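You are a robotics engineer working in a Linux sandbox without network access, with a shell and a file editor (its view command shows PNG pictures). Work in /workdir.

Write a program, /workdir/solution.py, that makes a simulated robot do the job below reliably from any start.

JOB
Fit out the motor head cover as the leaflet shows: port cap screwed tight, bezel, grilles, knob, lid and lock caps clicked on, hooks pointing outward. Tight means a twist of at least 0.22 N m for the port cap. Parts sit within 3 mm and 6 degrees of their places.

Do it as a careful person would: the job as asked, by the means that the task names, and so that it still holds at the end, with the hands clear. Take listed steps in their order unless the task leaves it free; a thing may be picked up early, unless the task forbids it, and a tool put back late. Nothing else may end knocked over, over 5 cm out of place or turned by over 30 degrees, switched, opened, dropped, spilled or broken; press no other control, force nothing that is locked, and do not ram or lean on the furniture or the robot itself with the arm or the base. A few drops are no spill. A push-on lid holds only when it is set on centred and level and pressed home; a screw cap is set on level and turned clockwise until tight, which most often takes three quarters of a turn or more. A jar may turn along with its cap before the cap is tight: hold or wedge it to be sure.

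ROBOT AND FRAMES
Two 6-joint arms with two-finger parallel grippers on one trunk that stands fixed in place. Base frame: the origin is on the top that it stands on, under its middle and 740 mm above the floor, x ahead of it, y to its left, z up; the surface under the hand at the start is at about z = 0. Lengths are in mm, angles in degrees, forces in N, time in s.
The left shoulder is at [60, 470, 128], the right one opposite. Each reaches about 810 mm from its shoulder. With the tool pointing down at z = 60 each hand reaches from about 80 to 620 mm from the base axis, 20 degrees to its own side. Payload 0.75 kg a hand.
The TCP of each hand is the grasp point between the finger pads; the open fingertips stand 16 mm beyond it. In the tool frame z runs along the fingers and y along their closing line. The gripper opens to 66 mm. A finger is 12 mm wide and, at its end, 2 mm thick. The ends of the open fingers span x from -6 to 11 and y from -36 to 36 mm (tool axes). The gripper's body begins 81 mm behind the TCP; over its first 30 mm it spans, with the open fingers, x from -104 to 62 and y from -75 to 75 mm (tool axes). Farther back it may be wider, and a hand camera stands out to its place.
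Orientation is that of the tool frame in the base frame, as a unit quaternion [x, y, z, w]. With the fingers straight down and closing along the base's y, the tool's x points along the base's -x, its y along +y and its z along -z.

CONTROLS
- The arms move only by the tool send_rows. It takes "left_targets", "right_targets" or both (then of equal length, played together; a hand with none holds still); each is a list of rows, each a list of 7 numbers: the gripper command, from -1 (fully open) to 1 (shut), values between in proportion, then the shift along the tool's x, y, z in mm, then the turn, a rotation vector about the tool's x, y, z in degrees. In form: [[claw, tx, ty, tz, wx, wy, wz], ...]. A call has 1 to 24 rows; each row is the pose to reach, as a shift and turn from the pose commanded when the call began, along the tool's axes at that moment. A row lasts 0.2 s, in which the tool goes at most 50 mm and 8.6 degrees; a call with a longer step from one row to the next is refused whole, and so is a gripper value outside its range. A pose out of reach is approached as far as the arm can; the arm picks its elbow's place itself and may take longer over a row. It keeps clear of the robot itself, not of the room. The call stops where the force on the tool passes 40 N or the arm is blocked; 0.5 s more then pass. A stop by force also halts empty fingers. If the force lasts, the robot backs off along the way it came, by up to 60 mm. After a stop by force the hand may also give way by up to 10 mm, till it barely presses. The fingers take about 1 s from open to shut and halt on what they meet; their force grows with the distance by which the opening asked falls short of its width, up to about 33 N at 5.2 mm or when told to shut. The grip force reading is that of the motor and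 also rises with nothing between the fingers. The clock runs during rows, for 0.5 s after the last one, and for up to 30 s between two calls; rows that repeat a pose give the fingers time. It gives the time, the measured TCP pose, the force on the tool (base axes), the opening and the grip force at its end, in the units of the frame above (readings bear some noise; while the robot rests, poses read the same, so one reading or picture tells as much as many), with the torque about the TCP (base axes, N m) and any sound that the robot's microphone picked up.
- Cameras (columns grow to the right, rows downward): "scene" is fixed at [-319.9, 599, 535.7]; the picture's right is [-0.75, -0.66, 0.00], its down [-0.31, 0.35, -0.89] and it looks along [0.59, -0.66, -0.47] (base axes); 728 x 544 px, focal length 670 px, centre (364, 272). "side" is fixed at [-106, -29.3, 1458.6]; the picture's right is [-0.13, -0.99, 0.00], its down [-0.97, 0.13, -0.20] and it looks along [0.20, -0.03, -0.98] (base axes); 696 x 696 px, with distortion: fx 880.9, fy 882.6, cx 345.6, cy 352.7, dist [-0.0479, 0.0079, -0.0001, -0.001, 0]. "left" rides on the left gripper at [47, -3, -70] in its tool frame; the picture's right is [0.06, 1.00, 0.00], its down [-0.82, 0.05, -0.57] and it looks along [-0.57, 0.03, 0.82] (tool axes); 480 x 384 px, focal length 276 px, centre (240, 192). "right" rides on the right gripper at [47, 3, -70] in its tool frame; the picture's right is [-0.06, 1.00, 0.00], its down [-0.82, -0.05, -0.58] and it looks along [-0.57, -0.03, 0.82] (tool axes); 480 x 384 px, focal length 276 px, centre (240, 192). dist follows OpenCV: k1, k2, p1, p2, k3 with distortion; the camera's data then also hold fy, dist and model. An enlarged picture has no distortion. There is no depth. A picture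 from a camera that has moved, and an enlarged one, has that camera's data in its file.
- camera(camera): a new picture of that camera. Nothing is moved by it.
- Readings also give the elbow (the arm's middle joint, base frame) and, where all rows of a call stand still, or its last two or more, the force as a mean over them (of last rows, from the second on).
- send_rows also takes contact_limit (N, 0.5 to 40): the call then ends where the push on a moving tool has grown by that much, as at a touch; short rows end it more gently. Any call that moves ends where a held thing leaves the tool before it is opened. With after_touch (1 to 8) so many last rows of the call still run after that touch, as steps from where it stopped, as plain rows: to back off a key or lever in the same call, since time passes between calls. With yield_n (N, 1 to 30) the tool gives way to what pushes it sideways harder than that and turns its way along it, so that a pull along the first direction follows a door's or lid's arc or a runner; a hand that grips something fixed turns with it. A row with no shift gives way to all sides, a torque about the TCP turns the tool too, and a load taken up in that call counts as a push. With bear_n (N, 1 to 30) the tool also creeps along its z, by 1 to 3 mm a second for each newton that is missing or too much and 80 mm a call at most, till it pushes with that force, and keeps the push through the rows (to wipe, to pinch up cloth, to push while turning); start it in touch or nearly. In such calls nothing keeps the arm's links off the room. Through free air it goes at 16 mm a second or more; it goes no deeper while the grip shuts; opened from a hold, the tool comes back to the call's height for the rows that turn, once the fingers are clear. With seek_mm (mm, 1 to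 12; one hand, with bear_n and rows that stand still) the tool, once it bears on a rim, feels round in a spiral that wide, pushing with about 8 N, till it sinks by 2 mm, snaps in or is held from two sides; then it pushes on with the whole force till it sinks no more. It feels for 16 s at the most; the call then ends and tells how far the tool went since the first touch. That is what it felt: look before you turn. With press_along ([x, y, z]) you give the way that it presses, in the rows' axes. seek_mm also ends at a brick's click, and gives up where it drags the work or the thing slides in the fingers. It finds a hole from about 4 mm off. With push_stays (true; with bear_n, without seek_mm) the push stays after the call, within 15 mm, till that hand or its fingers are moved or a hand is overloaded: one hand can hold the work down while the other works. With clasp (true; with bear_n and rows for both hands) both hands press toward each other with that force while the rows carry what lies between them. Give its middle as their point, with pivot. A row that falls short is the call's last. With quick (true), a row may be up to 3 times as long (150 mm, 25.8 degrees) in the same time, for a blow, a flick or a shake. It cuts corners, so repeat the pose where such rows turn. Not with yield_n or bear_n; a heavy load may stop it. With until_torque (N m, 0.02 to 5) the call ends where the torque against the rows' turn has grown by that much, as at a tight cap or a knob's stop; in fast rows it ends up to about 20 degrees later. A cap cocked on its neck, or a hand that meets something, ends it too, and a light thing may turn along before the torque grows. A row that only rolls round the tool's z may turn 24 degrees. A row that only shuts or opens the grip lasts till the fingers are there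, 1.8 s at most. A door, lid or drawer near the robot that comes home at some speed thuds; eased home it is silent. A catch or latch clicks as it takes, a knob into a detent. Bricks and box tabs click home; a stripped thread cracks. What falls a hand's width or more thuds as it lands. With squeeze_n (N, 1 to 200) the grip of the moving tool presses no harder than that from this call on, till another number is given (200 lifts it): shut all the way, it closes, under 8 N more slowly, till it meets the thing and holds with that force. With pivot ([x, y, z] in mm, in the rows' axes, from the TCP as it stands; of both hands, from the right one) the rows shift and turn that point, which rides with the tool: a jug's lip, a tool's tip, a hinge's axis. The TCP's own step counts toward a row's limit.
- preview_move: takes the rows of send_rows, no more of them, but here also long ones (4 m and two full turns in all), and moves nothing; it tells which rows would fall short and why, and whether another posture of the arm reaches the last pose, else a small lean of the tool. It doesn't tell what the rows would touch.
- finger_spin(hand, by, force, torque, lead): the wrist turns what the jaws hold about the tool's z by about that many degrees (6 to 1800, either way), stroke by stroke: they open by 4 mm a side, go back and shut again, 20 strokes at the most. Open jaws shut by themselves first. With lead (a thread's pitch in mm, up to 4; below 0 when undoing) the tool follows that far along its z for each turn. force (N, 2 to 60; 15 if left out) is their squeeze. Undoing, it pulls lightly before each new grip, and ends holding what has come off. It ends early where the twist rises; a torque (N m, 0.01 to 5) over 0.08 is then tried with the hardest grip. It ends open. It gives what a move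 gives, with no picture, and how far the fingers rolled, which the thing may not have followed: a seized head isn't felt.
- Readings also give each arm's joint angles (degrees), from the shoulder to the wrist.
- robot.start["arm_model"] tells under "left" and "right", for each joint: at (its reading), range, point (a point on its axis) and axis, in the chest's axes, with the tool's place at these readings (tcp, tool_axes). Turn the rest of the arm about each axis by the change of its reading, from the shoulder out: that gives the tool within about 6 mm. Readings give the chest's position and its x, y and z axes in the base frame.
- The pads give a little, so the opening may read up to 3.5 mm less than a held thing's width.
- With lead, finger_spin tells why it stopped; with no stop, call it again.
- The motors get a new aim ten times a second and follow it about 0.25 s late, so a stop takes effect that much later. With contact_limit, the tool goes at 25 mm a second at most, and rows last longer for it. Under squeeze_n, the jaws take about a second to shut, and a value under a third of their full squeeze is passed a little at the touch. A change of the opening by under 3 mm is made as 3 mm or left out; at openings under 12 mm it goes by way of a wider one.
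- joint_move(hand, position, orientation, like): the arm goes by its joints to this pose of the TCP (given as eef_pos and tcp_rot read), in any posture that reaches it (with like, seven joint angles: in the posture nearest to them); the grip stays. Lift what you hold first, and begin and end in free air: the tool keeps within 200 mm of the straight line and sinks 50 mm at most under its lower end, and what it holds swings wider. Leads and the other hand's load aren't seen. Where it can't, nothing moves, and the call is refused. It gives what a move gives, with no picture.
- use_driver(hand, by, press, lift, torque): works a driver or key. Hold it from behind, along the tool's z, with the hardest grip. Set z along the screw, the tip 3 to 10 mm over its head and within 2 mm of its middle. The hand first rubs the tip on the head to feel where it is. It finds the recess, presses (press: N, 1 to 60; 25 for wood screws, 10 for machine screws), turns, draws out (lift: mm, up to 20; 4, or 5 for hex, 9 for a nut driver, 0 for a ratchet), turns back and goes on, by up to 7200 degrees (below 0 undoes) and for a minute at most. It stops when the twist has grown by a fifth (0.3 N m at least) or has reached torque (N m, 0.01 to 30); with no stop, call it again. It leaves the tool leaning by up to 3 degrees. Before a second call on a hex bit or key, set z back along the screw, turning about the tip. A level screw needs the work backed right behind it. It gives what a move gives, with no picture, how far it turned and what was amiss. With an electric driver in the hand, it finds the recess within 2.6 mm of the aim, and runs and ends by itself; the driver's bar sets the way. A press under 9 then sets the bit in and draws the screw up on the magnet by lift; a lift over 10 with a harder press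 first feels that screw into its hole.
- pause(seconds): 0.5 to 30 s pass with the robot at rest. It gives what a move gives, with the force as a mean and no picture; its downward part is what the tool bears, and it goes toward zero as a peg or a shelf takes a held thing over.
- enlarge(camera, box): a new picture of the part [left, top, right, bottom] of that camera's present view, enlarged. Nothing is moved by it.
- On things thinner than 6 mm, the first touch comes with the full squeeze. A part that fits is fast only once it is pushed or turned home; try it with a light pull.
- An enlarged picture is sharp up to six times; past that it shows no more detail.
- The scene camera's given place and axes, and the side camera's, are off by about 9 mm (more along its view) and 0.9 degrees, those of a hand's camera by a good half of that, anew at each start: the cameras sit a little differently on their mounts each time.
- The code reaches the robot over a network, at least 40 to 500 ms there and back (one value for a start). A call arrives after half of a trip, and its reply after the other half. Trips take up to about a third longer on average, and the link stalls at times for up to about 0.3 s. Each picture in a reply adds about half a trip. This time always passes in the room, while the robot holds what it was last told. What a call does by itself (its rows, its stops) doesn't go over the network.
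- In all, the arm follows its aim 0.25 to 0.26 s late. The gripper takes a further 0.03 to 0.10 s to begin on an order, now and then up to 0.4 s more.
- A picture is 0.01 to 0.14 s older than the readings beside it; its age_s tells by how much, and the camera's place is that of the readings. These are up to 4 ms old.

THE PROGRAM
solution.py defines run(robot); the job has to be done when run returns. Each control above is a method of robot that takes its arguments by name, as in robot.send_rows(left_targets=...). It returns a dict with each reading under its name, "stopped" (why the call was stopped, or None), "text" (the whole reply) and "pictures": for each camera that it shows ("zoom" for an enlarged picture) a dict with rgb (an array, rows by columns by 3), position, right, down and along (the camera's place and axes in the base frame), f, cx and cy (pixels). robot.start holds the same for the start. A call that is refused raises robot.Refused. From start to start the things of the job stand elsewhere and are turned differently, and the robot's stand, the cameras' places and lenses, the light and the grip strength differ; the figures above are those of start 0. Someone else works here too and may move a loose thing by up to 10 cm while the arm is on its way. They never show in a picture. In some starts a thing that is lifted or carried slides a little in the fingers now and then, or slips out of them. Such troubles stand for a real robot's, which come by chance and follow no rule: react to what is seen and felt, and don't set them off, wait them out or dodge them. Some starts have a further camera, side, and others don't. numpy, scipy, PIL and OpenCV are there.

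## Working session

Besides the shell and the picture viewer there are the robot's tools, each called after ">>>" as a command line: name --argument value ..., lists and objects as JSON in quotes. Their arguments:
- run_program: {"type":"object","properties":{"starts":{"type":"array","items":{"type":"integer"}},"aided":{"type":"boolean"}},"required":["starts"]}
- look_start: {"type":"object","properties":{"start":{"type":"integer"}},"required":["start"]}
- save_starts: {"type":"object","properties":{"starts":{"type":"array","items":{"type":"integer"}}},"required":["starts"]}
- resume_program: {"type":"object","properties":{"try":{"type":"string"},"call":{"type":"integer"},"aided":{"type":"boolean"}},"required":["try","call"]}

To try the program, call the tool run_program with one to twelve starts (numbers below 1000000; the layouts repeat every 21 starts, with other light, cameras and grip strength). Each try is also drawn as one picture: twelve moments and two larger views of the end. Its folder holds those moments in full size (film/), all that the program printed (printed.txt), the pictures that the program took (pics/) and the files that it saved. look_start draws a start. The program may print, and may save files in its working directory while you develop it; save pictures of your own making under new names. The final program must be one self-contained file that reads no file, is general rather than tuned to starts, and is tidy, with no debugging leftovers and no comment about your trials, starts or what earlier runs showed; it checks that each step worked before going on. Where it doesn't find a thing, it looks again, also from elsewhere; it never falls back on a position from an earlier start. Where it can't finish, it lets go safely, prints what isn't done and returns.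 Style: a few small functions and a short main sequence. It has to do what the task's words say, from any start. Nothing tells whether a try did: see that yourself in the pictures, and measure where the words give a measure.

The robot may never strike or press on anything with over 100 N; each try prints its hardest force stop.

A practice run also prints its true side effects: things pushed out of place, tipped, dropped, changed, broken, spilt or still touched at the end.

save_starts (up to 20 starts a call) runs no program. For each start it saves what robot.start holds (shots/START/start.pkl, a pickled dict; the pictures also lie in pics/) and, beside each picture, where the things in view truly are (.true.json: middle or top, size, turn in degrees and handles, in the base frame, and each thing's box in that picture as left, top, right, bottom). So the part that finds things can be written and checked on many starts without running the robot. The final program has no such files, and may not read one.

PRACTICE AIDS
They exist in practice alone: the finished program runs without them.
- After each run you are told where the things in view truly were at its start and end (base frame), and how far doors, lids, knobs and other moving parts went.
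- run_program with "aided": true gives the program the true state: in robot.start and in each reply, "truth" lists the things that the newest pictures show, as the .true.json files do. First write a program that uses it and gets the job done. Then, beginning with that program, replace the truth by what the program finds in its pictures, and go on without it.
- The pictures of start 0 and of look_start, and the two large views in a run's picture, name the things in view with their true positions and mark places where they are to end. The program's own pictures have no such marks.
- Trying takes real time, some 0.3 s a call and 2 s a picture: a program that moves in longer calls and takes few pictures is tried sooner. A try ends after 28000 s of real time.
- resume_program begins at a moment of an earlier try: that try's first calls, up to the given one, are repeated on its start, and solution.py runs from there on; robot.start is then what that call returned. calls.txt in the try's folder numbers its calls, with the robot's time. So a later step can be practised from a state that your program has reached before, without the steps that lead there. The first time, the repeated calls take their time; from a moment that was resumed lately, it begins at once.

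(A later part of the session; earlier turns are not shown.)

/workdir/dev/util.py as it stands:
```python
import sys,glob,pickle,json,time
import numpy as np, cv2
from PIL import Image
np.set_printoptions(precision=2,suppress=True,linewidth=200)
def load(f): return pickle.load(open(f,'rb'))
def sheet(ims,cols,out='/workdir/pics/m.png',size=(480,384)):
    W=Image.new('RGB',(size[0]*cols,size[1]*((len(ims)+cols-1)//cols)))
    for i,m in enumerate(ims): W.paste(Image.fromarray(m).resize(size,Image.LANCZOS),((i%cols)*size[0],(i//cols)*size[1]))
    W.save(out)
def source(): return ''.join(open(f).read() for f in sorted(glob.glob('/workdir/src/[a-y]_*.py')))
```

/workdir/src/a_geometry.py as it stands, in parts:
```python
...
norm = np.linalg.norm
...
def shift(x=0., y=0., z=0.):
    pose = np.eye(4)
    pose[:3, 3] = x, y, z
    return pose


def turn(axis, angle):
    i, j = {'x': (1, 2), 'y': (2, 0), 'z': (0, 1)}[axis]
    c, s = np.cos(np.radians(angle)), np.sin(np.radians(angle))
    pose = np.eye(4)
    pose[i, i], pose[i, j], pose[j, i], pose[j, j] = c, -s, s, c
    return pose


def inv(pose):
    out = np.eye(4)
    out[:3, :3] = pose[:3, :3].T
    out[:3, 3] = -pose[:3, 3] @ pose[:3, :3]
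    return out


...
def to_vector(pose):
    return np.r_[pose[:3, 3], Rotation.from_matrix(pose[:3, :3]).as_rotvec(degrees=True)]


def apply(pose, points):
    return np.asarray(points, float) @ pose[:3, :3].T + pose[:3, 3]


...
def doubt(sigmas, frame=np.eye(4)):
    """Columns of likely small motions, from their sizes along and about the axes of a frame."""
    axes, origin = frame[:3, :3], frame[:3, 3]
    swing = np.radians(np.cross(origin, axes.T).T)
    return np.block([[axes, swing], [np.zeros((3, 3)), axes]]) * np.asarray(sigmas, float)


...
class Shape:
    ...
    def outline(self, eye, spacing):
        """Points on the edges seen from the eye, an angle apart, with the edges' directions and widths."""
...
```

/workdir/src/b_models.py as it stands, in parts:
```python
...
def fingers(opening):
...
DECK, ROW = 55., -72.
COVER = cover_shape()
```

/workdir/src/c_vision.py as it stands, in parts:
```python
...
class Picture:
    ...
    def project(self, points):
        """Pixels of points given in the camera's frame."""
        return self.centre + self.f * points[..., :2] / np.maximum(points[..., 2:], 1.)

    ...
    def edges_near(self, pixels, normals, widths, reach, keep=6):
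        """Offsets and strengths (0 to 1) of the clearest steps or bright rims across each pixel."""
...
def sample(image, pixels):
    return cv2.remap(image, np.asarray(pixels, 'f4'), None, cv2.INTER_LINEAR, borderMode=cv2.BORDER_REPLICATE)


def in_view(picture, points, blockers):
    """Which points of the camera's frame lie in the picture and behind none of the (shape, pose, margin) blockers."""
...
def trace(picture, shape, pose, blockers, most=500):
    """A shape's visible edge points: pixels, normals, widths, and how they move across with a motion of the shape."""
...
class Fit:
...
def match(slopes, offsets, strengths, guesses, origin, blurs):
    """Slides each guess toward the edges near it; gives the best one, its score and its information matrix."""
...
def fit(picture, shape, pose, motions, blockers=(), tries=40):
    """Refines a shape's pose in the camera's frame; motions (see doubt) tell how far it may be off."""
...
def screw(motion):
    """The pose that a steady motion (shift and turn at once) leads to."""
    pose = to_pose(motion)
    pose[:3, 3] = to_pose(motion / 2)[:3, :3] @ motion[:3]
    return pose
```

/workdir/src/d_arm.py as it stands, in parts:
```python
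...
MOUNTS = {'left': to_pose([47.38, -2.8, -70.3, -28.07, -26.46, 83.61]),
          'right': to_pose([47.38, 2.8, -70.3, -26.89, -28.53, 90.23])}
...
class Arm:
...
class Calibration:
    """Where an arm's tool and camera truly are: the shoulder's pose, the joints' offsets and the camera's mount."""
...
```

>>> run_program --starts '[1,2,4,8,9,11]'

```text
start 1: the program ran to its end; ended at 57 s after 46 calls; force stops 0; side effects: none; picture: runs/009_start1/film.png
truly, at the start (base frame, mm): red rocker switch middle [111.0, 64.0, 14.0], turned -124.0 degrees; green rocker switch middle [263.0, 131.0, 14.0], turned -80.0 degrees; pilot lens middle [283.0, 180.0, 12.0], turned -83.0 degrees; speed controller middle [115.0, 155.0, 16.0], turned -58.0 degrees; tool outlet middle [101.0, 309.0, 15.0], turned -86.0 degrees; port seal middle [231.0, -379.0, 5.0], turned -112.0 degrees; cover handle middle [449.0, 216.0, 30.0], turned -86.0 degrees; exhaust filter middle [133.0, -261.0, 10.0], turned -68.0 degrees; cord hook middle [464.0, -273.0, 21.0], turned 76.0 degrees; exhaust filter middle [210.0, -265.0, 10.0], turned -58.0 degrees; cord hook middle [468.0, -343.0, 21.0], turned -93.0 degrees; switch bezel middle [374.0, 252.0, 11.0], turned -94.0 degrees; speed knob middle [216.0, 133.0, 8.0], turned -87.0 degrees; outlet lid middle [214.0, 201.0, 7.0], turned -98.0 degrees; port cap middle [446.0, -450.0, 11.0], turned -111.0 degrees; exhaust grille middle [318.0, -270.0, 12.0], turned -106.0 degrees
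truly, at the end (base frame, mm): red rocker switch middle [111.0, 64.0, 14.0], turned -124.0 degrees; green rocker switch middle [263.0, 131.0, 14.0], turned -80.0 degrees; pilot lens middle [283.0, 180.0, 12.0], turned -83.0 degrees; speed controller middle [115.0, 155.0, 16.0], turned -58.0 degrees; tool outlet middle [101.0, 309.0, 15.0], turned -86.0 degrees; port seal middle [231.0, -379.0, 5.0], turned -112.0 degrees; cover handle middle [449.0, 216.0, 30.0], turned -86.0 degrees; exhaust filter middle [133.0, -261.0, 10.0], turned -68.0 degrees; cord hook middle [464.0, -273.0, 21.0], turned 76.0 degrees; exhaust filter middle [210.0, -265.0, 10.0], turned -58.0 degrees; cord hook middle [468.0, -343.0, 21.0], turned -93.0 degrees; switch bezel middle [374.0, 252.0, 11.0], turned -94.0 degrees; speed knob middle [216.0, 133.0, 8.0], turned -87.0 degrees; outlet lid middle [214.0, 201.0, 7.0], turned -98.0 degrees; port cap middle [446.0, -450.0, 11.0], turned -111.0 degrees; exhaust grille middle [318.0, -270.0, 12.0], turned -106.0 degrees
[-5.00000000e+00  1.23645107e+00  9.50263356e+01  1.78296607e-15
  1.08737213e+02  4.27646337e-15]
{'stopped': None, 'text': 'taken', 'taken': ''}
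[ 5.00000000e+00  1.23645107e+00  9.50263356e+01 -1.78296607e-15
  1.08737213e+02 -4.27646337e-15]
[-6.00000000e+01 -7.31732937e-01  8.19402513e+01  8.50123217e-17
  1.03791482e+02 -2.33080205e-15]
[-4.50000000e+01  5.59026828e+00  7.38415492e+01  0.00000000e+00
  1.00568182e+02  1.75984564e-16]
[-8.50000000e+01  1.42663585e+00  8.76167259e+01 -2.56044339e-16
  1.10956638e+02 -2.55805370e-16]
[-8.50000000e+01 -2.65481413e+01  1.15742665e+02  8.17110750e-17
  1.05805476e+02  9.18917424e-17]
[-4.00000000e+01 -2.65481413e+01  1.15742665e+02  1.12427921e-16
  1.05805476e+02  3.21167321e-15]
[ 1.00000000e+01 -2.65481413e+01  1.15742665e+02  1.46114289e-15
  1.05805476e+02  7.35661119e-15]
[-3.00000000e+01  9.34125278e+00  7.73836500e+01 -3.19758426e-17
  1.13275097e+02  1.08696700e-15]
[  0.           9.34125278  77.38364997   0.         113.27509725
   0.        ]
[ 6.00000000e+01 -7.31732937e-01  8.19402513e+01 -8.50123217e-17
  1.03791482e+02  2.33080205e-15]
[ 4.50000000e+01  5.59026828e+00  7.38415492e+01  0.00000000e+00
  1.00568182e+02 -1.75984564e-16]
[8.50000000e+01 1.42663585e+00 8.76167259e+01 2.56044339e-16
 1.10956638e+02 2.55805370e-16]
[ 8.50000000e+01 -2.65481413e+01  1.15742665e+02 -8.17110750e-17
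  1.05805476e+02 -9.18917424e-17]
[ 4.00000000e+01 -2.65481413e+01  1.15742665e+02 -1.12427921e-16
  1.05805476e+02 -3.21167321e-15]
[-1.00000000e+01 -2.65481413e+01  1.15742665e+02 -1.46114289e-15
  1.05805476e+02 -7.35661119e-15]
[ 3.00000000e+01  9.34125278e+00  7.73836500e+01  3.19758426e-17
  1.13275097e+02 -1.08696700e-15]
[  0.           9.34125278  77.38364997   0.         113.27509725
   0.        ]

start 2: the program ran to its end; ended at 47 s after 46 calls; force stops 0; side effects: none; picture: runs/009_start2/film.png
truly, at the start (base frame, mm): red rocker switch middle [119.0, 150.0, 14.0], turned -120.0 degrees; green rocker switch middle [29.0, 141.0, 14.0], turned -91.0 degrees; pilot lens middle [184.0, 129.0, 12.0], turned -61.0 degrees; speed controller middle [37.0, 189.0, 16.0], turned -72.0 degrees; tool outlet middle [33.0, 269.0, 15.0], turned -81.0 degrees; port seal middle [10.0, -332.0, 5.0], turned -126.0 degrees; cover handle middle [362.0, 227.0, 30.0], turned -82.0 degrees; exhaust filter middle [37.0, -146.0, 10.0], turned -103.0 degrees; cord hook middle [452.0, -176.0, 21.0], turned 66.0 degrees; exhaust filter middle [93.0, -323.0, 10.0], turned -123.0 degrees; cord hook middle [345.0, -280.0, 21.0], turned -119.0 degrees; switch bezel middle [282.0, 254.0, 11.0], turned -87.0 degrees; speed knob middle [101.0, 239.0, 8.0], turned -118.0 degrees; outlet lid middle [198.0, 314.0, 7.0], turned -96.0 degrees; port cap middle [269.0, -484.0, 11.0], turned -62.0 degrees; exhaust grille middle [222.0, -283.0, 12.0], turned -85.0 degrees
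truly, at the end (base frame, mm): red rocker switch middle [119.0, 150.0, 14.0], turned -120.0 degrees; green rocker switch middle [29.0, 141.0, 14.0], turned -91.0 degrees; pilot lens middle [184.0, 129.0, 12.0], turned -61.0 degrees; speed controller middle [37.0, 189.0, 16.0], turned -72.0 degrees; tool outlet middle [33.0, 269.0, 15.0], turned -81.0 degrees; port seal middle [10.0, -332.0, 5.0], turned -126.0 degrees; cover handle middle [362.0, 227.0, 30.0], turned -82.0 degrees; exhaust filter middle [37.0, -146.0, 10.0], turned -103.0 degrees; cord hook middle [452.0, -176.0, 21.0], turned 66.0 degrees; exhaust filter middle [93.0, -323.0, 10.0], turned -123.0 degrees; cord hook middle [345.0, -280.0, 21.0], turned -119.0 degrees; switch bezel middle [282.0, 254.0, 11.0], turned -87.0 degrees; speed knob middle [101.0, 239.0, 8.0], turned -118.0 degrees; outlet lid middle [198.0, 314.0, 7.0], turned -96.0 degrees; port cap middle [269.0, -484.0, 11.0], turned -62.0 degrees; exhaust grille middle [222.0, -283.0, 12.0], turned -85.0 degrees
[-5.00000000e+00  1.23645107e+00  9.50263356e+01  1.78296607e-15
  1.08737213e+02  4.27646337e-15]
{'stopped': None, 'text': 'taken', 'taken': ''}
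[ 5.00000000e+00  1.23645107e+00  9.50263356e+01 -1.78296607e-15
  1.08737213e+02 -4.27646337e-15]
[-6.00000000e+01 -7.31732937e-01  8.19402513e+01  8.50123217e-17
  1.03791482e+02 -2.33080205e-15]
[-4.50000000e+01  5.59026828e+00  7.38415492e+01  0.00000000e+00
  1.00568182e+02  1.75984564e-16]
[-8.50000000e+01  1.42663585e+00  8.76167259e+01 -2.56044339e-16
  1.10956638e+02 -2.55805370e-16]
[-8.50000000e+01 -2.65481413e+01  1.15742665e+02  8.17110750e-17
  1.05805476e+02  9.18917424e-17]
[-4.00000000e+01 -2.65481413e+01  1.15742665e+02  1.12427921e-16
  1.05805476e+02  3.21167321e-15]
[ 1.00000000e+01 -2.65481413e+01  1.15742665e+02  1.46114289e-15
  1.05805476e+02  7.35661119e-15]
[-3.00000000e+01  9.34125278e+00  7.73836500e+01 -3.19758426e-17
  1.13275097e+02  1.08696700e-15]
[  0.           9.34125278  77.38364997   0.         113.27509725
   0.        ]
[ 6.00000000e+01 -7.31732937e-01  8.19402513e+01 -8.50123217e-17
  1.03791482e+02  2.33080205e-15]
[ 4.50000000e+01  5.59026828e+00  7.38415492e+01  0.00000000e+00
  1.00568182e+02 -1.75984564e-16]
[8.50000000e+01 1.42663585e+00 8.76167259e+01 2.56044339e-16
 1.10956638e+02 2.55805370e-16]
[ 8.50000000e+01 -2.65481413e+01  1.15742665e+02 -8.17110750e-17
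  1.05805476e+02 -9.18917424e-17]
[ 4.00000000e+01 -2.65481413e+01  1.15742665e+02 -1.12427921e-16
  1.05805476e+02 -3.21167321e-15]
[-1.00000000e+01 -2.65481413e+01  1.15742665e+02 -1.46114289e-15
  1.05805476e+02 -7.35661119e-15]
[ 3.00000000e+01  9.34125278e+00  7.73836500e+01  3.19758426e-17
  1.13275097e+02 -1.08696700e-15]
[  0.           9.34125278  77.38364997   0.         113.27509725
   0.        ]

start 4: the program ran to its end; ended at 63 s after 46 calls; force stops 0; side effects: none; picture: runs/009_start4/film.png
truly, at the start (base frame, mm): red rocker switch middle [112.0, 133.0, 14.0], turned -121.0 degrees; green rocker switch middle [154.0, 285.0, 14.0], turned -83.0 degrees; pilot lens middle [157.0, 185.0, 12.0], turned -98.0 degrees; speed controller middle [104.0, 271.0, 16.0], turned -67.0 degrees; tool outlet middle [288.0, 502.0, 15.0], turned -89.0 degrees; port seal middle [130.0, -267.0, 5.0], turned -50.0 degrees; cover handle middle [478.0, 387.0, 30.0], turned -90.0 degrees; exhaust filter middle [248.0, -154.0, 10.0], turned -67.0 degrees; cord hook middle [527.0, -123.0, 21.0], turned 58.0 degrees; exhaust filter middle [156.0, -164.0, 10.0], turned -103.0 degrees; cord hook middle [486.0, -248.0, 21.0], turned -87.0 degrees; switch bezel middle [370.0, 375.0, 11.0], turned -93.0 degrees; speed knob middle [346.0, 243.0, 8.0], turned -86.0 degrees; outlet lid middle [212.0, 415.0, 7.0], turned -102.0 degrees; port cap middle [464.0, -356.0, 11.0], turned -63.0 degrees; exhaust grille middle [320.0, -174.0, 12.0], turned -84.0 degrees
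truly, at the end (base frame, mm): red rocker switch middle [112.0, 133.0, 14.0], turned -121.0 degrees; green rocker switch middle [154.0, 285.0, 14.0], turned -83.0 degrees; pilot lens middle [157.0, 185.0, 12.0], turned -98.0 degrees; speed controller middle [104.0, 271.0, 16.0], turned -67.0 degrees; tool outlet middle [288.0, 502.0, 15.0], turned -89.0 degrees; port seal middle [130.0, -267.0, 5.0], turned -50.0 degrees; cover handle middle [478.0, 387.0, 30.0], turned -90.0 degrees; exhaust filter middle [248.0, -154.0, 10.0], turned -67.0 degrees; cord hook middle [527.0, -123.0, 21.0], turned 58.0 degrees; exhaust filter middle [156.0, -164.0, 10.0], turned -103.0 degrees; cord hook middle [486.0, -248.0, 21.0], turned -87.0 degrees; switch bezel middle [370.0, 375.0, 11.0], turned -93.0 degrees; speed knob middle [346.0, 243.0, 8.0], turned -86.0 degrees; outlet lid middle [212.0, 415.0, 7.0], turned -102.0 degrees; port cap middle [464.0, -356.0, 11.0], turned -63.0 degrees; exhaust grille middle [320.0, -174.0, 12.0], turned -84.0 degrees
[-5.00000000e+00  1.23645107e+00  9.50263356e+01  1.78296607e-15
  1.08737213e+02  4.27646337e-15]
{'stopped': None, 'text': 'taken', 'taken': ''}
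[ 5.00000000e+00  1.23645107e+00  9.50263356e+01 -1.78296607e-15
  1.08737213e+02 -4.27646337e-15]
[-6.00000000e+01 -7.31732937e-01  8.19402513e+01  8.50123217e-17
  1.03791482e+02 -2.33080205e-15]
[-4.50000000e+01  5.59026828e+00  7.38415492e+01  0.00000000e+00
  1.00568182e+02  1.75984564e-16]
[-8.50000000e+01  1.42663585e+00  8.76167259e+01 -2.56044339e-16
  1.10956638e+02 -2.55805370e-16]
[-8.50000000e+01 -2.65481413e+01  1.15742665e+02  8.17110750e-17
  1.05805476e+02  9.18917424e-17]
[-4.00000000e+01 -2.65481413e+01  1.15742665e+02  1.12427921e-16
  1.05805476e+02  3.21167321e-15]
[ 1.00000000e+01 -2.65481413e+01  1.15742665e+02  1.46114289e-15
  1.05805476e+02  7.35661119e-15]
[-3.00000000e+01  9.34125278e+00  7.73836500e+01 -3.19758426e-17
  1.13275097e+02  1.08696700e-15]
[  0.           9.34125278  77.38364997   0.         113.27509725
   0.        ]
[ 6.00000000e+01 -7.31732937e-01  8.19402513e+01 -8.50123217e-17
  1.03791482e+02  2.33080205e-15]
[ 4.50000000e+01  5.59026828e+00  7.38415492e+01  0.00000000e+00
  1.00568182e+02 -1.75984564e-16]
[8.50000000e+01 1.42663585e+00 8.76167259e+01 2.56044339e-16
 1.10956638e+02 2.55805370e-16]
[ 8.50000000e+01 -2.65481413e+01  1.15742665e+02 -8.17110750e-17
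  1.05805476e+02 -9.18917424e-17]
[ 4.00000000e+01 -2.65481413e+01  1.15742665e+02 -1.12427921e-16
  1.05805476e+02 -3.21167321e-15]
[-1.00000000e+01 -2.65481413e+01  1.15742665e+02 -1.46114289e-15
  1.05805476e+02 -7.35661119e-15]
[ 3.00000000e+01  9.34125278e+00  7.73836500e+01  3.19758426e-17
  1.13275097e+02 -1.08696700e-15]
[  0.           9.34125278  77.38364997   0.         113.27509725
   0.        ]

start 8: the program ran to its end; ended at 48 s after 46 calls; force stops 0; side effects: none; picture: runs/009_start8/film.png
truly, at the start (base frame, mm): red rocker switch middle [365.0, 166.0, 14.0], turned -74.0 degrees; green rocker switch middle [196.0, 241.0, 14.0], turned -116.0 degrees; pilot lens middle [305.0, 199.0, 12.0], turned -86.0 degrees; speed controller middle [91.0, 174.0, 16.0], turned -99.0 degrees; tool outlet middle [132.0, 242.0, 15.0], turned -84.0 degrees; port seal middle [221.0, -422.0, 5.0], turned -81.0 degrees; cover handle middle [439.0, 260.0, 30.0], turned -86.0 degrees; exhaust filter middle [152.0, -272.0, 10.0], turned -99.0 degrees; cord hook middle [479.0, -249.0, 21.0], turned 78.0 degrees; exhaust filter middle [233.0, -247.0, 10.0], turned -98.0 degrees; cord hook middle [487.0, -408.0, 21.0], turned -121.0 degrees; switch bezel middle [375.0, 278.0, 11.0], turned -94.0 degrees; speed knob middle [250.0, 215.0, 8.0], turned -128.0 degrees; outlet lid middle [215.0, 324.0, 7.0], turned -122.0 degrees; port cap middle [385.0, -480.0, 11.0], turned -64.0 degrees; exhaust grille middle [332.0, -294.0, 12.0], turned -96.0 degrees
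truly, at the end (base frame, mm): red rocker switch middle [365.0, 166.0, 14.0], turned -74.0 degrees; green rocker switch middle [196.0, 241.0, 14.0], turned -116.0 degrees; pilot lens middle [305.0, 199.0, 12.0], turned -86.0 degrees; speed controller middle [91.0, 174.0, 16.0], turned -99.0 degrees; tool outlet middle [132.0, 242.0, 15.0], turned -84.0 degrees; port seal middle [221.0, -422.0, 5.0], turned -81.0 degrees; cover handle middle [439.0, 260.0, 30.0], turned -86.0 degrees; exhaust filter middle [152.0, -272.0, 10.0], turned -99.0 degrees; cord hook middle [479.0, -249.0, 21.0], turned 78.0 degrees; exhaust filter middle [233.0, -247.0, 10.0], turned -98.0 degrees; cord hook middle [487.0, -408.0, 21.0], turned -121.0 degrees; switch bezel middle [375.0, 278.0, 11.0], turned -94.0 degrees; speed knob middle [250.0, 215.0, 8.0], turned -128.0 degrees; outlet lid middle [215.0, 324.0, 7.0], turned -122.0 degrees; port cap middle [385.0, -480.0, 11.0], turned -64.0 degrees; exhaust grille middle [332.0, -294.0, 12.0], turned -96.0 degrees
[-5.00000000e+00  1.23645107e+00  9.50263356e+01  1.78296607e-15
  1.08737213e+02  4.27646337e-15]
{'stopped': None, 'text': 'taken', 'taken': ''}
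[ 5.00000000e+00  1.23645107e+00  9.50263356e+01 -1.78296607e-15
  1.08737213e+02 -4.27646337e-15]
[-6.00000000e+01 -7.31732937e-01  8.19402513e+01  8.50123217e-17
  1.03791482e+02 -2.33080205e-15]
[-4.50000000e+01  5.59026828e+00  7.38415492e+01  0.00000000e+00
  1.00568182e+02  1.75984564e-16]
[-8.50000000e+01  1.42663585e+00  8.76167259e+01 -2.56044339e-16
  1.10956638e+02 -2.55805370e-16]
[-8.50000000e+01 -2.65481413e+01  1.15742665e+02  8.17110750e-17
  1.05805476e+02  9.18917424e-17]
[-4.00000000e+01 -2.65481413e+01  1.15742665e+02  1.12427921e-16
  1.05805476e+02  3.21167321e-15]
[ 1.00000000e+01 -2.65481413e+01  1.15742665e+02  1.46114289e-15
  1.05805476e+02  7.35661119e-15]
[-3.00000000e+01  9.34125278e+00  7.73836500e+01 -3.19758426e-17
  1.13275097e+02  1.08696700e-15]
[  0.           9.34125278  77.38364997   0.         113.27509725
   0.        ]
[ 6.00000000e+01 -7.31732937e-01  8.19402513e+01 -8.50123217e-17
  1.03791482e+02  2.33080205e-15]
[ 4.50000000e+01  5.59026828e+00  7.38415492e+01  0.00000000e+00
  1.00568182e+02 -1.75984564e-16]
[8.50000000e+01 1.42663585e+00 8.76167259e+01 2.56044339e-16
 1.10956638e+02 2.55805370e-16]
[ 8.50000000e+01 -2.65481413e+01  1.15742665e+02 -8.17110750e-17
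  1.05805476e+02 -9.18917424e-17]
[ 4.00000000e+01 -2.65481413e+01  1.15742665e+02 -1.12427921e-16
  1.05805476e+02 -3.21167321e-15]
[-1.00000000e+01 -2.65481413e+01  1.15742665e+02 -1.46114289e-15
  1.05805476e+02 -7.35661119e-15]
[ 3.00000000e+01  9.34125278e+00  7.73836500e+01  3.19758426e-17
  1.13275097e+02 -1.08696700e-15]
[  0.           9.34125278  77.38364997   0.         113.27509725
   0.        ]

start 9: the program ran to its end; ended at 50 s after 46 calls; force stops 0; side effects: none; picture: runs/009_start9/film.png
truly, at the start (base frame, mm): red rocker switch middle [155.0, 81.0, 14.0], turned -54.0 degrees; green rocker switch middle [94.0, 80.0, 14.0], turned -128.0 degrees; pilot lens middle [258.0, 121.0, 12.0], turned -121.0 degrees; speed controller middle [118.0, 170.0, 16.0], turned -94.0 degrees; tool outlet middle [283.0, 319.0, 15.0], turned -122.0 degrees; port seal middle [221.0, -517.0, 5.0], turned -59.0 degrees; cover handle middle [585.0, 160.0, 30.0], turned -83.0 degrees; exhaust filter middle [176.0, -314.0, 10.0], turned -87.0 degrees; cord hook middle [459.0, -370.0, 21.0], turned 120.0 degrees; exhaust filter middle [99.0, -313.0, 10.0], turned -108.0 degrees; cord hook middle [405.0, -477.0, 21.0], turned -107.0 degrees; switch bezel middle [451.0, 204.0, 11.0], turned -80.0 degrees; speed knob middle [342.0, 136.0, 8.0], turned -66.0 degrees; outlet lid middle [225.0, 169.0, 7.0], turned -77.0 degrees; port cap middle [494.0, -523.0, 11.0], turned -71.0 degrees; exhaust grille middle [337.0, -355.0, 12.0], turned -92.0 degrees
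truly, at the end (base frame, mm): red rocker switch middle [155.0, 81.0, 14.0], turned -54.0 degrees; green rocker switch middle [94.0, 80.0, 14.0], turned -128.0 degrees; pilot lens middle [258.0, 121.0, 12.0], turned -121.0 degrees; speed controller middle [118.0, 170.0, 16.0], turned -94.0 degrees; tool outlet middle [283.0, 319.0, 15.0], turned -122.0 degrees; port seal middle [221.0, -517.0, 5.0], turned -59.0 degrees; cover handle middle [585.0, 160.0, 30.0], turned -83.0 degrees; exhaust filter middle [176.0, -314.0, 10.0], turned -87.0 degrees; cord hook middle [459.0, -370.0, 21.0], turned 120.0 degrees; exhaust filter middle [99.0, -313.0, 10.0], turned -108.0 degrees; cord hook middle [405.0, -477.0, 21.0], turned -107.0 degrees; switch bezel middle [451.0, 204.0, 11.0], turned -80.0 degrees; speed knob middle [342.0, 136.0, 8.0], turned -66.0 degrees; outlet lid middle [225.0, 169.0, 7.0], turned -77.0 degrees; port cap middle [494.0, -523.0, 11.0], turned -71.0 degrees; exhaust grille middle [337.0, -355.0, 12.0], turned -92.0 degrees
[-5.00000000e+00  1.23645107e+00  9.50263356e+01  1.78296607e-15
  1.08737213e+02  4.27646337e-15]
{'stopped': None, 'text': 'taken', 'taken': ''}
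[ 5.00000000e+00  1.23645107e+00  9.50263356e+01 -1.78296607e-15
  1.08737213e+02 -4.27646337e-15]
[-6.00000000e+01 -7.31732937e-01  8.19402513e+01  8.50123217e-17
  1.03791482e+02 -2.33080205e-15]
[-4.50000000e+01  5.59026828e+00  7.38415492e+01  0.00000000e+00
  1.00568182e+02  1.75984564e-16]
[-8.50000000e+01  1.42663585e+00  8.76167259e+01 -2.56044339e-16
  1.10956638e+02 -2.55805370e-16]
[-8.50000000e+01 -2.65481413e+01  1.15742665e+02  8.17110750e-17
  1.05805476e+02  9.18917424e-17]
[-4.00000000e+01 -2.65481413e+01  1.15742665e+02  1.12427921e-16
  1.05805476e+02  3.21167321e-15]
[ 1.00000000e+01 -2.65481413e+01  1.15742665e+02  1.46114289e-15
  1.05805476e+02  7.35661119e-15]
[-3.00000000e+01  9.34125278e+00  7.73836500e+01 -3.19758426e-17
  1.13275097e+02  1.08696700e-15]
[  0.           9.34125278  77.38364997   0.         113.27509725
   0.        ]
[ 6.00000000e+01 -7.31732937e-01  8.19402513e+01 -8.50123217e-17
  1.03791482e+02  2.33080205e-15]
[ 4.50000000e+01  5.59026828e+00  7.38415492e+01  0.00000000e+00
  1.00568182e+02 -1.75984564e-16]
[8.50000000e+01 1.42663585e+00 8.76167259e+01 2.56044339e-16
 1.10956638e+02 2.55805370e-16]
[ 8.50000000e+01 -2.65481413e+01  1.15742665e+02 -8.17110750e-17
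  1.05805476e+02 -9.18917424e-17]
[ 4.00000000e+01 -2.65481413e+01  1.15742665e+02 -1.12427921e-16
  1.05805476e+02 -3.21167321e-15]
[-1.00000000e+01 -2.65481413e+01  1.15742665e+02 -1.46114289e-15
  1.05805476e+02 -7.35661119e-15]
[ 3.00000000e+01  9.34125278e+00  7.73836500e+01  3.19758426e-17
  1.13275097e+02 -1.08696700e-15]
[  0.           9.34125278  77.38364997   0.         113.27509725
   0.        ]

start 11: the program ran to its end; ended at 52 s after 46 calls; force stops 0; side effects: none; picture: runs/009_start11/film.png
truly, at the start (base frame, mm): red rocker switch middle [119.0, 95.0, 14.0], turned -89.0 degrees; green rocker switch middle [194.0, 86.0, 14.0], turned -106.0 degrees; pilot lens middle [229.0, 142.0, 12.0], turned -100.0 degrees; speed controller middle [149.0, 251.0, 16.0], turned -74.0 degrees; tool outlet middle [72.0, 227.0, 15.0], turned -129.0 degrees; port seal middle [219.0, -517.0, 5.0], turned -57.0 degrees; cover handle middle [392.0, 168.0, 30.0], turned -85.0 degrees; exhaust filter middle [78.0, -223.0, 10.0], turned -118.0 degrees; cord hook middle [401.0, -299.0, 21.0], turned 98.0 degrees; exhaust filter middle [158.0, -372.0, 10.0], turned -73.0 degrees; cord hook middle [341.0, -442.0, 21.0], turned -56.0 degrees; switch bezel middle [328.0, 219.0, 11.0], turned -88.0 degrees; speed knob middle [338.0, 82.0, 8.0], turned -114.0 degrees; outlet lid middle [241.0, 257.0, 7.0], turned -63.0 degrees; port cap middle [311.0, -509.0, 11.0], turned -125.0 degrees; exhaust grille middle [265.0, -319.0, 12.0], turned -76.0 degrees
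truly, at the end (base frame, mm): red rocker switch middle [119.0, 95.0, 14.0], turned -89.0 degrees; green rocker switch middle [194.0, 86.0, 14.0], turned -106.0 degrees; pilot lens middle [229.0, 142.0, 12.0], turned -100.0 degrees; speed controller middle [149.0, 251.0, 16.0], turned -74.0 degrees; tool outlet middle [72.0, 227.0, 15.0], turned -129.0 degrees; port seal middle [219.0, -517.0, 5.0], turned -57.0 degrees; cover handle middle [392.0, 168.0, 30.0], turned -85.0 degrees; exhaust filter middle [78.0, -223.0, 10.0], turned -118.0 degrees; cord hook middle [401.0, -299.0, 21.0], turned 98.0 degrees; exhaust filter middle [158.0, -372.0, 10.0], turned -73.0 degrees; cord hook middle [341.0, -442.0, 21.0], turned -56.0 degrees; switch bezel middle [328.0, 219.0, 11.0], turned -88.0 degrees; speed knob middle [338.0, 82.0, 8.0], turned -114.0 degrees; outlet lid middle [241.0, 257.0, 7.0], turned -63.0 degrees; port cap middle [311.0, -509.0, 11.0], turned -125.0 degrees; exhaust grille middle [265.0, -319.0, 12.0], turned -76.0 degrees
[-5.00000000e+00  1.23645107e+00  9.50263356e+01  1.78296607e-15
  1.08737213e+02  4.27646337e-15]
{'stopped': None, 'text': 'taken', 'taken': ''}
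[ 5.00000000e+00  1.23645107e+00  9.50263356e+01 -1.78296607e-15
  1.08737213e+02 -4.27646337e-15]
[-6.00000000e+01 -7.31732937e-01  8.19402513e+01  8.50123217e-17
  1.03791482e+02 -2.33080205e-15]
[-4.50000000e+01  5.59026828e+00  7.38415492e+01  0.00000000e+00
  1.00568182e+02  1.75984564e-16]
[-8.50000000e+01  1.42663585e+00  8.76167259e+01 -2.56044339e-16
  1.10956638e+02 -2.55805370e-16]
[-8.50000000e+01 -2.65481413e+01  1.15742665e+02  8.17110750e-17
  1.05805476e+02  9.18917424e-17]
[-4.00000000e+01 -2.65481413e+01  1.15742665e+02  1.12427921e-16
  1.05805476e+02  3.21167321e-15]
[ 1.00000000e+01 -2.65481413e+01  1.15742665e+02  1.46114289e-15
  1.05805476e+02  7.35661119e-15]
[-3.00000000e+01  9.34125278e+00  7.73836500e+01 -3.19758426e-17
  1.13275097e+02  1.08696700e-15]
[  0.           9.34125278  77.38364997   0.         113.27509725
   0.        ]
[ 6.00000000e+01 -7.31732937e-01  8.19402513e+01 -8.50123217e-17
  1.03791482e+02  2.33080205e-15]
[ 4.50000000e+01  5.59026828e+00  7.38415492e+01  0.00000000e+00
  1.00568182e+02 -1.75984564e-16]
[8.50000000e+01 1.42663585e+00 8.76167259e+01 2.56044339e-16
 1.10956638e+02 2.55805370e-16]
[ 8.50000000e+01 -2.65481413e+01  1.15742665e+02 -8.17110750e-17
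  1.05805476e+02 -9.18917424e-17]
[ 4.00000000e+01 -2.65481413e+01  1.15742665e+02 -1.12427921e-16
  1.05805476e+02 -3.21167321e-15]
[-1.00000000e+01 -2.65481413e+01  1.15742665e+02 -1.46114289e-15
  1.05805476e+02 -7.35661119e-15]
[ 3.00000000e+01  9.34125278e+00  7.73836500e+01  3.19758426e-17
  1.13275097e+02 -1.08696700e-15]
[  0.           9.34125278  77.38364997   0.         113.27509725
   0.        ]
```

```bash
cd /workdir/dev && cat > lib.py <<'E'
from util import *
exec(source())
np.set_printoptions(precision=2,suppress=True,linewidth=200)
def overlay(pic,items,k=1,text=''):
    im=cv2.resize(np.clip(255*(pic.rgb/255)**.75,0,255).astype(np.uint8),None,fx=k,fy=k,interpolation=cv2.INTER_CUBIC)
    for j,(shape,pose,bl) in enumerate(items):
        pts,_,_=shape.outline(inv(pose)[:3,3],2/k/pic.f); sp=apply(pose,pts)
        for u in (pic.project(sp[in_view(pic,sp,bl)])+.5)*k: im[int(u[1]),int(u[0])]=[(0,255,255),(255,0,255),(255,255,0),(0,255,0)][j%4]
    cv2.putText(im,text,(3,14),0,.5,(255,0,0),2)
    return im
class Fake:
    def __init__(s,n): s.start=load(f'/workdir/shots/{n}/start.pkl')
    def camera(s,camera): return dict(pictures={camera:s.pic})
def truth(n):
    T={}
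    for c in('side','scene','left','right'):
        for t in json.load(open(f'/workdir/shots/{n}/pics/000_{c}.true.json'))['things']: T[t['name'],tuple(t['centre'])]=t
    return list(T.values())
E
python3 -c "
from lib import *
ims=[]
for s,h in((9,'left'),(8,'right')):
    o=[x for x in load(f'../runs/009_start{s}/out.pkl') if x[1]==h]
    ims+=[x[3]['rgb'] for x in o[1:]]
sheet(ims,5,size=(360,288))
"; ls -l --time-style=full-iso ../runs/009*/out.pkl | cut -c30-
```

```text
5337 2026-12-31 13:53:35.909466799 +0000 ../runs/009_start1/out.pkl
5337 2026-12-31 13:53:34.529892267 +0000 ../runs/009_start11/out.pkl
5337 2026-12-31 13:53:46.329467180 +0000 ../runs/009_start2/out.pkl
5337 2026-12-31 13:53:51.761467378 +0000 ../runs/009_start4/out.pkl
5337 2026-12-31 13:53:32.005466656 +0000 ../runs/009_start8/out.pkl
5337 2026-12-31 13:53:32.177466663 +0000 ../runs/009_start9/out.pkl
```

View /workdir/pics/m.png

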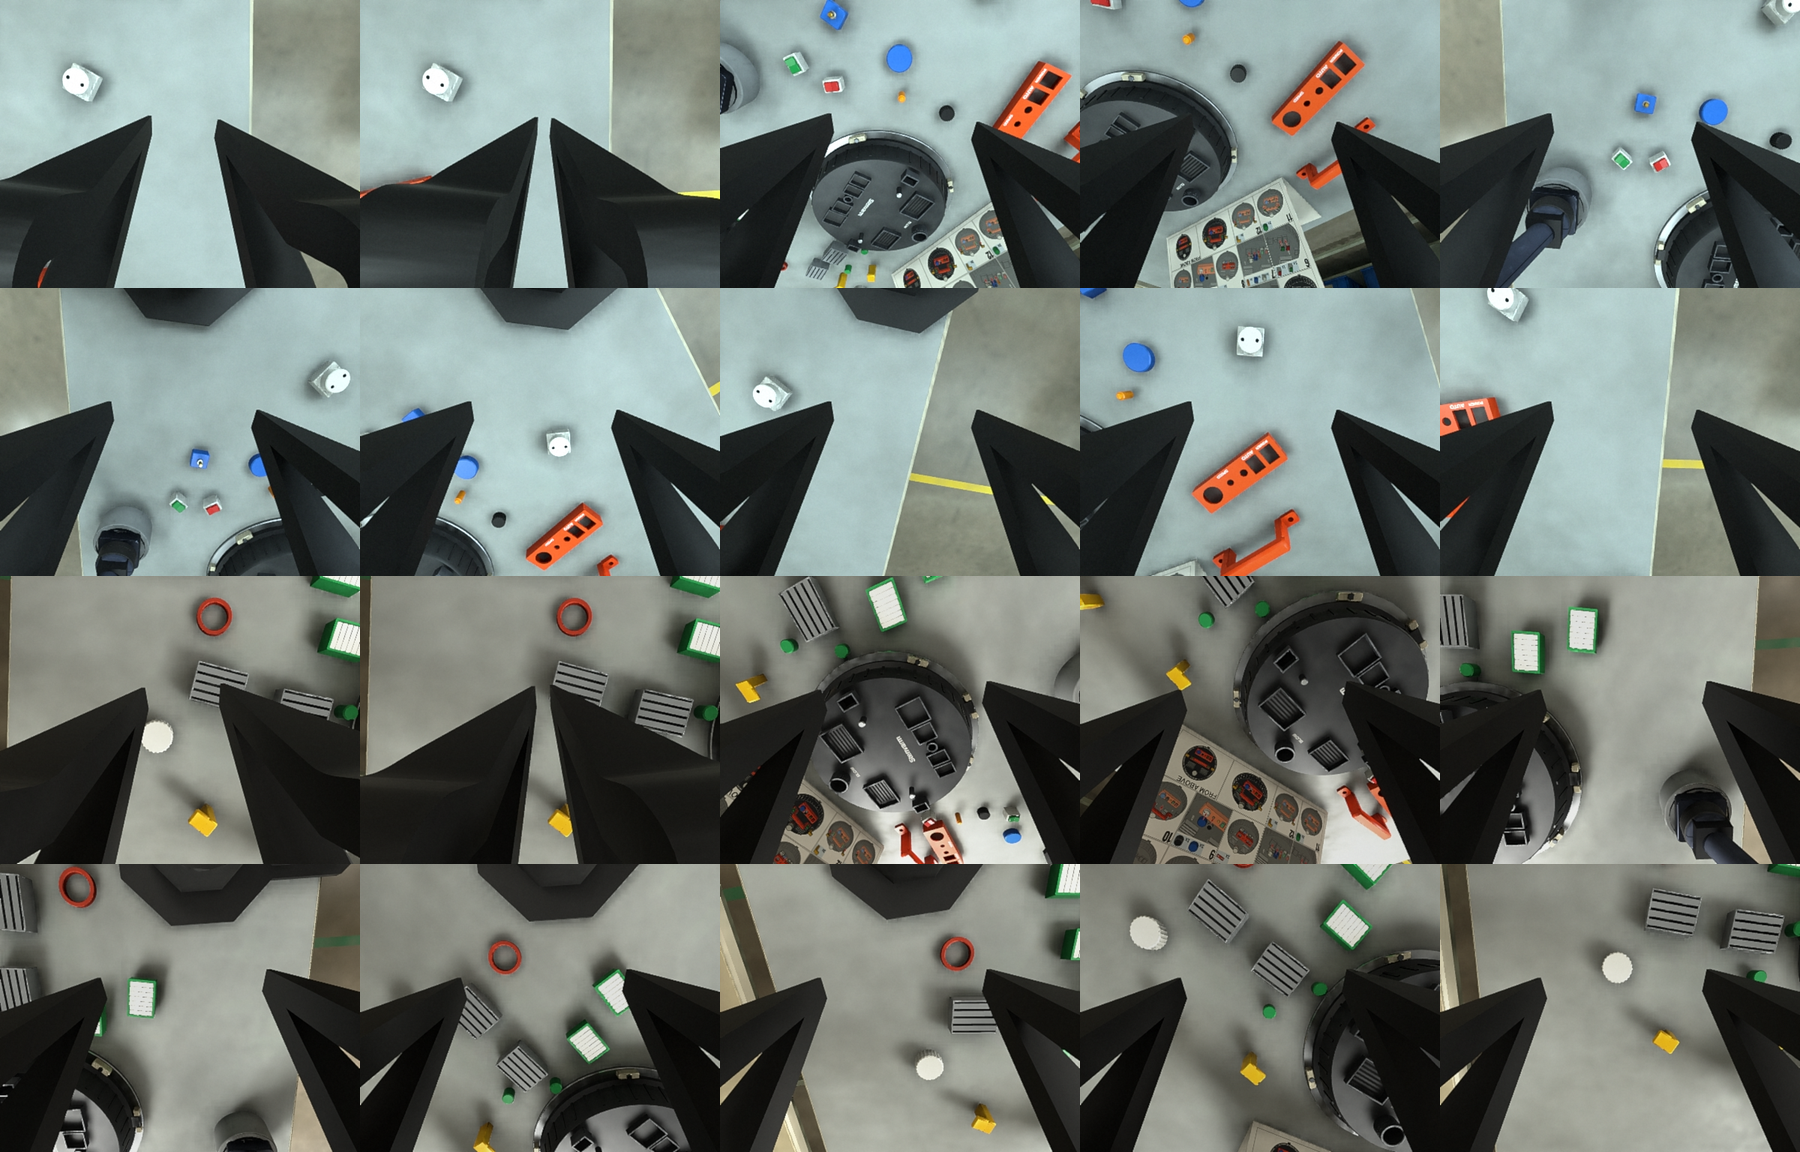

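```bash
cd /workdir && cat > src/f_calibrate.py <<'E'


# ---------------------------------------------------------------- finding out where the hands truly are

def fit_mount(pictures, mount):
    """The camera's pose in the tool's frame and the doubt left in it, from pictures of the fingers."""
    motions = doubt([2.5, 3, 4.3, .4, .4, .4], mount)
    pose, moved = inv(mount), np.zeros(6)
    for reach, tries, blurs in (50, 150, (9, 1.5)), (8, 1, (2, 1)), (5, 1, (1.2, .8)):
        parts = []
        for picture in pictures:
            pixels, normals, widths, slopes = trace(picture, fingers(picture.opening), pose, (), 90)
            offsets, strengths = picture.edges_near(pixels, normals, widths, reach)
            parts.append((slopes @ motions, offsets, strengths ** 3))
        guesses = np.random.default_rng(0).normal(size=(tries, 6)) * (np.arange(tries) > 0)[:, None]
        step, score, information = match(*map(np.vstack, zip(*parts)), guesses, moved, np.geomspace(*blurs, 14))
        pose, moved = pose @ screw(motions @ step), moved + step
    left = np.diag([2.5, 3, 4.3, .4, .4, .4]) @ np.linalg.cholesky(np.linalg.inv(information))
    return inv(pose), 1.5 * left, score


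def dark_disc(picture):
    """The middle of the dark round patch on the bench that is most like the cover, with the robot's base as the world."""
    grid = np.stack(np.meshgrid(np.arange(-100, 750, 5.), np.arange(-500, 500, 5.), [DECK - 12], indexing='ij'), -1)[:, :, 0]
    points = apply(inv(picture.pose), grid.reshape(-1, 3))
    seen = in_view(picture, points, [picture.fingers]).reshape(grid.shape[:2])
    tone = sample(picture.tone, picture.project(points).reshape(*grid.shape[:2], 2)).max(2)
    dark = np.tanh((np.percentile(tone[seen], 75) - 25 - tone) / 15) * seen
    radius = np.hypot(*np.mgrid[-200:201:5, -200:201:5])
    votes = cv2.filter2D(dark, -1, 1. * (radius < 145) - (np.abs(radius - 180) < 20), borderType=cv2.BORDER_CONSTANT)
    votes[norm(grid[..., :2] - [320, 0], axis=2) > 260] = -np.inf
    return grid.reshape(-1, 3)[votes.argmax(), :2]


def fit_cover(picture, guesses, motions, enough=.5):
    """The best fit of the cover from a run of guesses, ending early at one that is good enough."""
    best = Fit(np.eye(4))
    for guess in guesses:
        found = fit(picture, COVER, guess, motions, [picture.fingers], 80)
        while found.score > best.score + .01:
            best, found = found, fit(picture, COVER, found.pose, motions * .7, [picture.fingers], 80)
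        if best.score > enough:
            break
    return best
E
cd dev && cat > t1.py <<'E'
from lib import *
ims=[]
for s in(1,2,4,8,9,11):
  for h in MOUNTS:
    R=Fake(s); a=Arm(R,h); o=[x for x in load(f'../runs/009_start{s}/out.pkl') if x[1]==h]
    def look(x): R.pic=x[3]; a.opening=x[2]; return a.look()
    t0=time.time(); m,d,sc=fit_mount([look(x) for x in o[:3]],MOUNTS[h]); print(s,h,to_vector(inv(MOUNTS[h])@m),norm(d,axis=1),'%.2f %.1fs'%(sc,time.time()-t0), a.q-o[2][4])
    a.model=Calibration(a.shoulder,m,d); p=look(o[3]); c=dark_disc(p); t0=time.time()
    rng=np.random.default_rng(0); sc=[]
    best=Fit(np.eye(4))
    for k in range(8):
        f=fit_cover(p,[inv(p.pose)@shift(*(c+rng.normal(size=2)*6))@turn('z',rng.normal()*10)],doubt([8,8,8,2,2,5],shift(z=DECK))); sc.append(f.score)
        if f.score>best.score: best=f
    print('   ',c,to_vector(p.pose@best.pose),np.array(sc),'%.1fs'%(time.time()-t0))
    ims.append(overlay(p,[(COVER,best.pose,[p.fingers]),(*p.fingers[:2],())],1,f'{s} {best.score:.2f}'))
sheet(ims,4)
E
python3 t1.py
```

```text
1 left [ 0.36  1.71  1.73 -0.14  0.41 -0.09] [0.32 0.25 0.24 0.18 0.2  0.09] 0.73 0.1s [-0.1  -0.09  0.11  0.2   0.    0.04]
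    [345. -50.] [343.34 -59.19   4.66  -1.15  -0.46   1.16] [0.62 0.63 0.63 0.63 0.63 0.63 0.63 0.63] 0.6s
1 right [ 2.04  1.29  9.24  0.03 -0.4  -0.1 ] [0.3  0.23 0.2  0.17 0.19 0.08] 0.68 0.1s [-0.1  -0.06  0.02  0.05  0.1  -0.08]
    [320. -50.] [326.34 -42.4    0.71   0.97   1.5    1.68] [0.68 0.68 0.68 0.67 0.67 0.67 0.67 0.68] 0.6s
2 left [-1.    0.84 -0.06  0.36  0.24  0.1 ] [0.34 0.26 0.25 0.19 0.21 0.09] 0.68 0.1s [ 0.03  0.    0.05 -0.   -0.02  0.15]
    [245. -25.] [243.94 -41.04  -5.61   1.65  -0.39  -0.44] [0.7  0.7  0.33 0.7  0.7  0.69 0.69 0.7 ] 0.6s
2 right [-4.84  2.05  0.48 -0.09 -0.05 -0.28] [0.35 0.26 0.25 0.19 0.21 0.09] 0.62 0.1s [ 0.06 -0.05 -0.01 -0.07  0.07  0.08]
    [225. -65.] [223.82 -41.76   0.58   0.71   1.     2.75] [0.64 0.65 0.64 0.29 0.26 0.65 0.64 0.65] 0.7s
4 left [ 3.42 -3.11 -0.08 -0.03  0.89 -0.31] [0.34 0.25 0.26 0.19 0.21 0.1 ] 0.63 0.1s [ 0.07  0.05 -0.05  0.04 -0.01  0.19]
    [315.  50.] [318.3   39.74   0.3   -2.03   3.62  -0.64] [0.66 0.66 0.65 0.66 0.66 0.66 0.66 0.66] 0.6s
4 right [-1.19 -2.04 10.35 -0.04 -0.34  0.09] [0.29 0.21 0.2  0.16 0.18 0.09] 0.66 0.1s [ 0.04 -0.08  0.08  0.09 -0.    0.12]
    [325.  60.] [328.67  56.82   6.88   3.1    4.3   -4.41] [0.65 0.65 0.65 0.65 0.65 0.65 0.65 0.65] 0.6s
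8 left [-2.37  3.28 -7.73  0.38 -0.22  0.2 ] [0.39 0.31 0.31 0.22 0.24 0.1 ] 0.59 0.1s [-0.02  0.03  0.02  0.13  0.02  0.05]
    [340. -40.] [337.18 -49.34  -4.31   0.38   0.26  -0.37] [0.48 0.48 0.49 0.48 0.48 0.49 0.48 0.49] 0.6s
8 right [-0.99 -3.48 10.37  0.44 -0.23 -0.25] [0.3  0.23 0.2  0.17 0.19 0.09] 0.59 0.1s [ 0.05 -0.14  0.17  0.09  0.03  0.01]
    [315. -55.] [334.14 -46.    -3.52   4.12  -0.66  -4.09] [0.19 0.17 0.19 0.18 0.16 0.16 0.17 0.16] 0.8s
9 left [-1.3  -5.02 -0.88  0.52 -0.22 -0.14] [0.34 0.25 0.26 0.19 0.21 0.1 ] 0.64 0.1s [-0.05  0.08 -0.05 -0.02  0.02 -0.1 ]
    [340. -65.] [347.55 -86.17  -6.75   1.49   0.83   1.81] [0.58 0.58 0.24 0.58 0.58 0.58 0.59 0.58] 0.7s
9 right [ 2.95  1.74 -3.23  0.44 -0.3   0.17] [0.37 0.29 0.29 0.21 0.23 0.1 ] 0.59 0.1s [ 0.01  0.13 -0.19  0.01  0.13 -0.02]
    [ 365. -110.] [ 367.22 -103.5     6.19   -2.43   -4.86    3.61] [0.68 0.68 0.68 0.68 0.69 0.68 0.68 0.68] 0.6s
11 left [-0.24 -5.75  5.36  0.29 -0.19 -0.06] [0.34 0.24 0.22 0.18 0.21 0.1 ] 0.56 0.1s [-0.03 -0.03  0.07  0.    0.03  0.03]
    [275. -95.] [ 265.5  -119.36   15.18   -2.81    2.11   -2.01] [0.56 0.56 0.21 0.55 0.55 0.55 0.22 0.55] 0.6s
11 right [ 4.77 -1.3  -7.06  0.42  0.58 -0.13] [0.38 0.27 0.3  0.21 0.24 0.11] 0.63 0.1s [-0.07 -0.09  0.06 -0.05 -0.01 -0.11]
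    [275. -90.] [284.52 -81.93   2.46   1.27  -1.14   5.34] [0.69 0.68 0.69 0.7  0.25 0.69 0.7  0.69] 0.7s
```

```bash
cd /workdir/dev && python3 -c "
from lib import *
o=[x for x in load(f'../runs/009_start8/out.pkl') if x[1]=='right']
im=Image.open('../pics/m.png')
sheet([o[3][3]['rgb'][80:330,80:392],np.array(im.crop((1440,384,1920,768))),np.array(im.crop((960,384,1440,768))),np.array(im.crop((960,768,1440,1152)))],2,size=(720,576))
"
```

```text
(no output)
```

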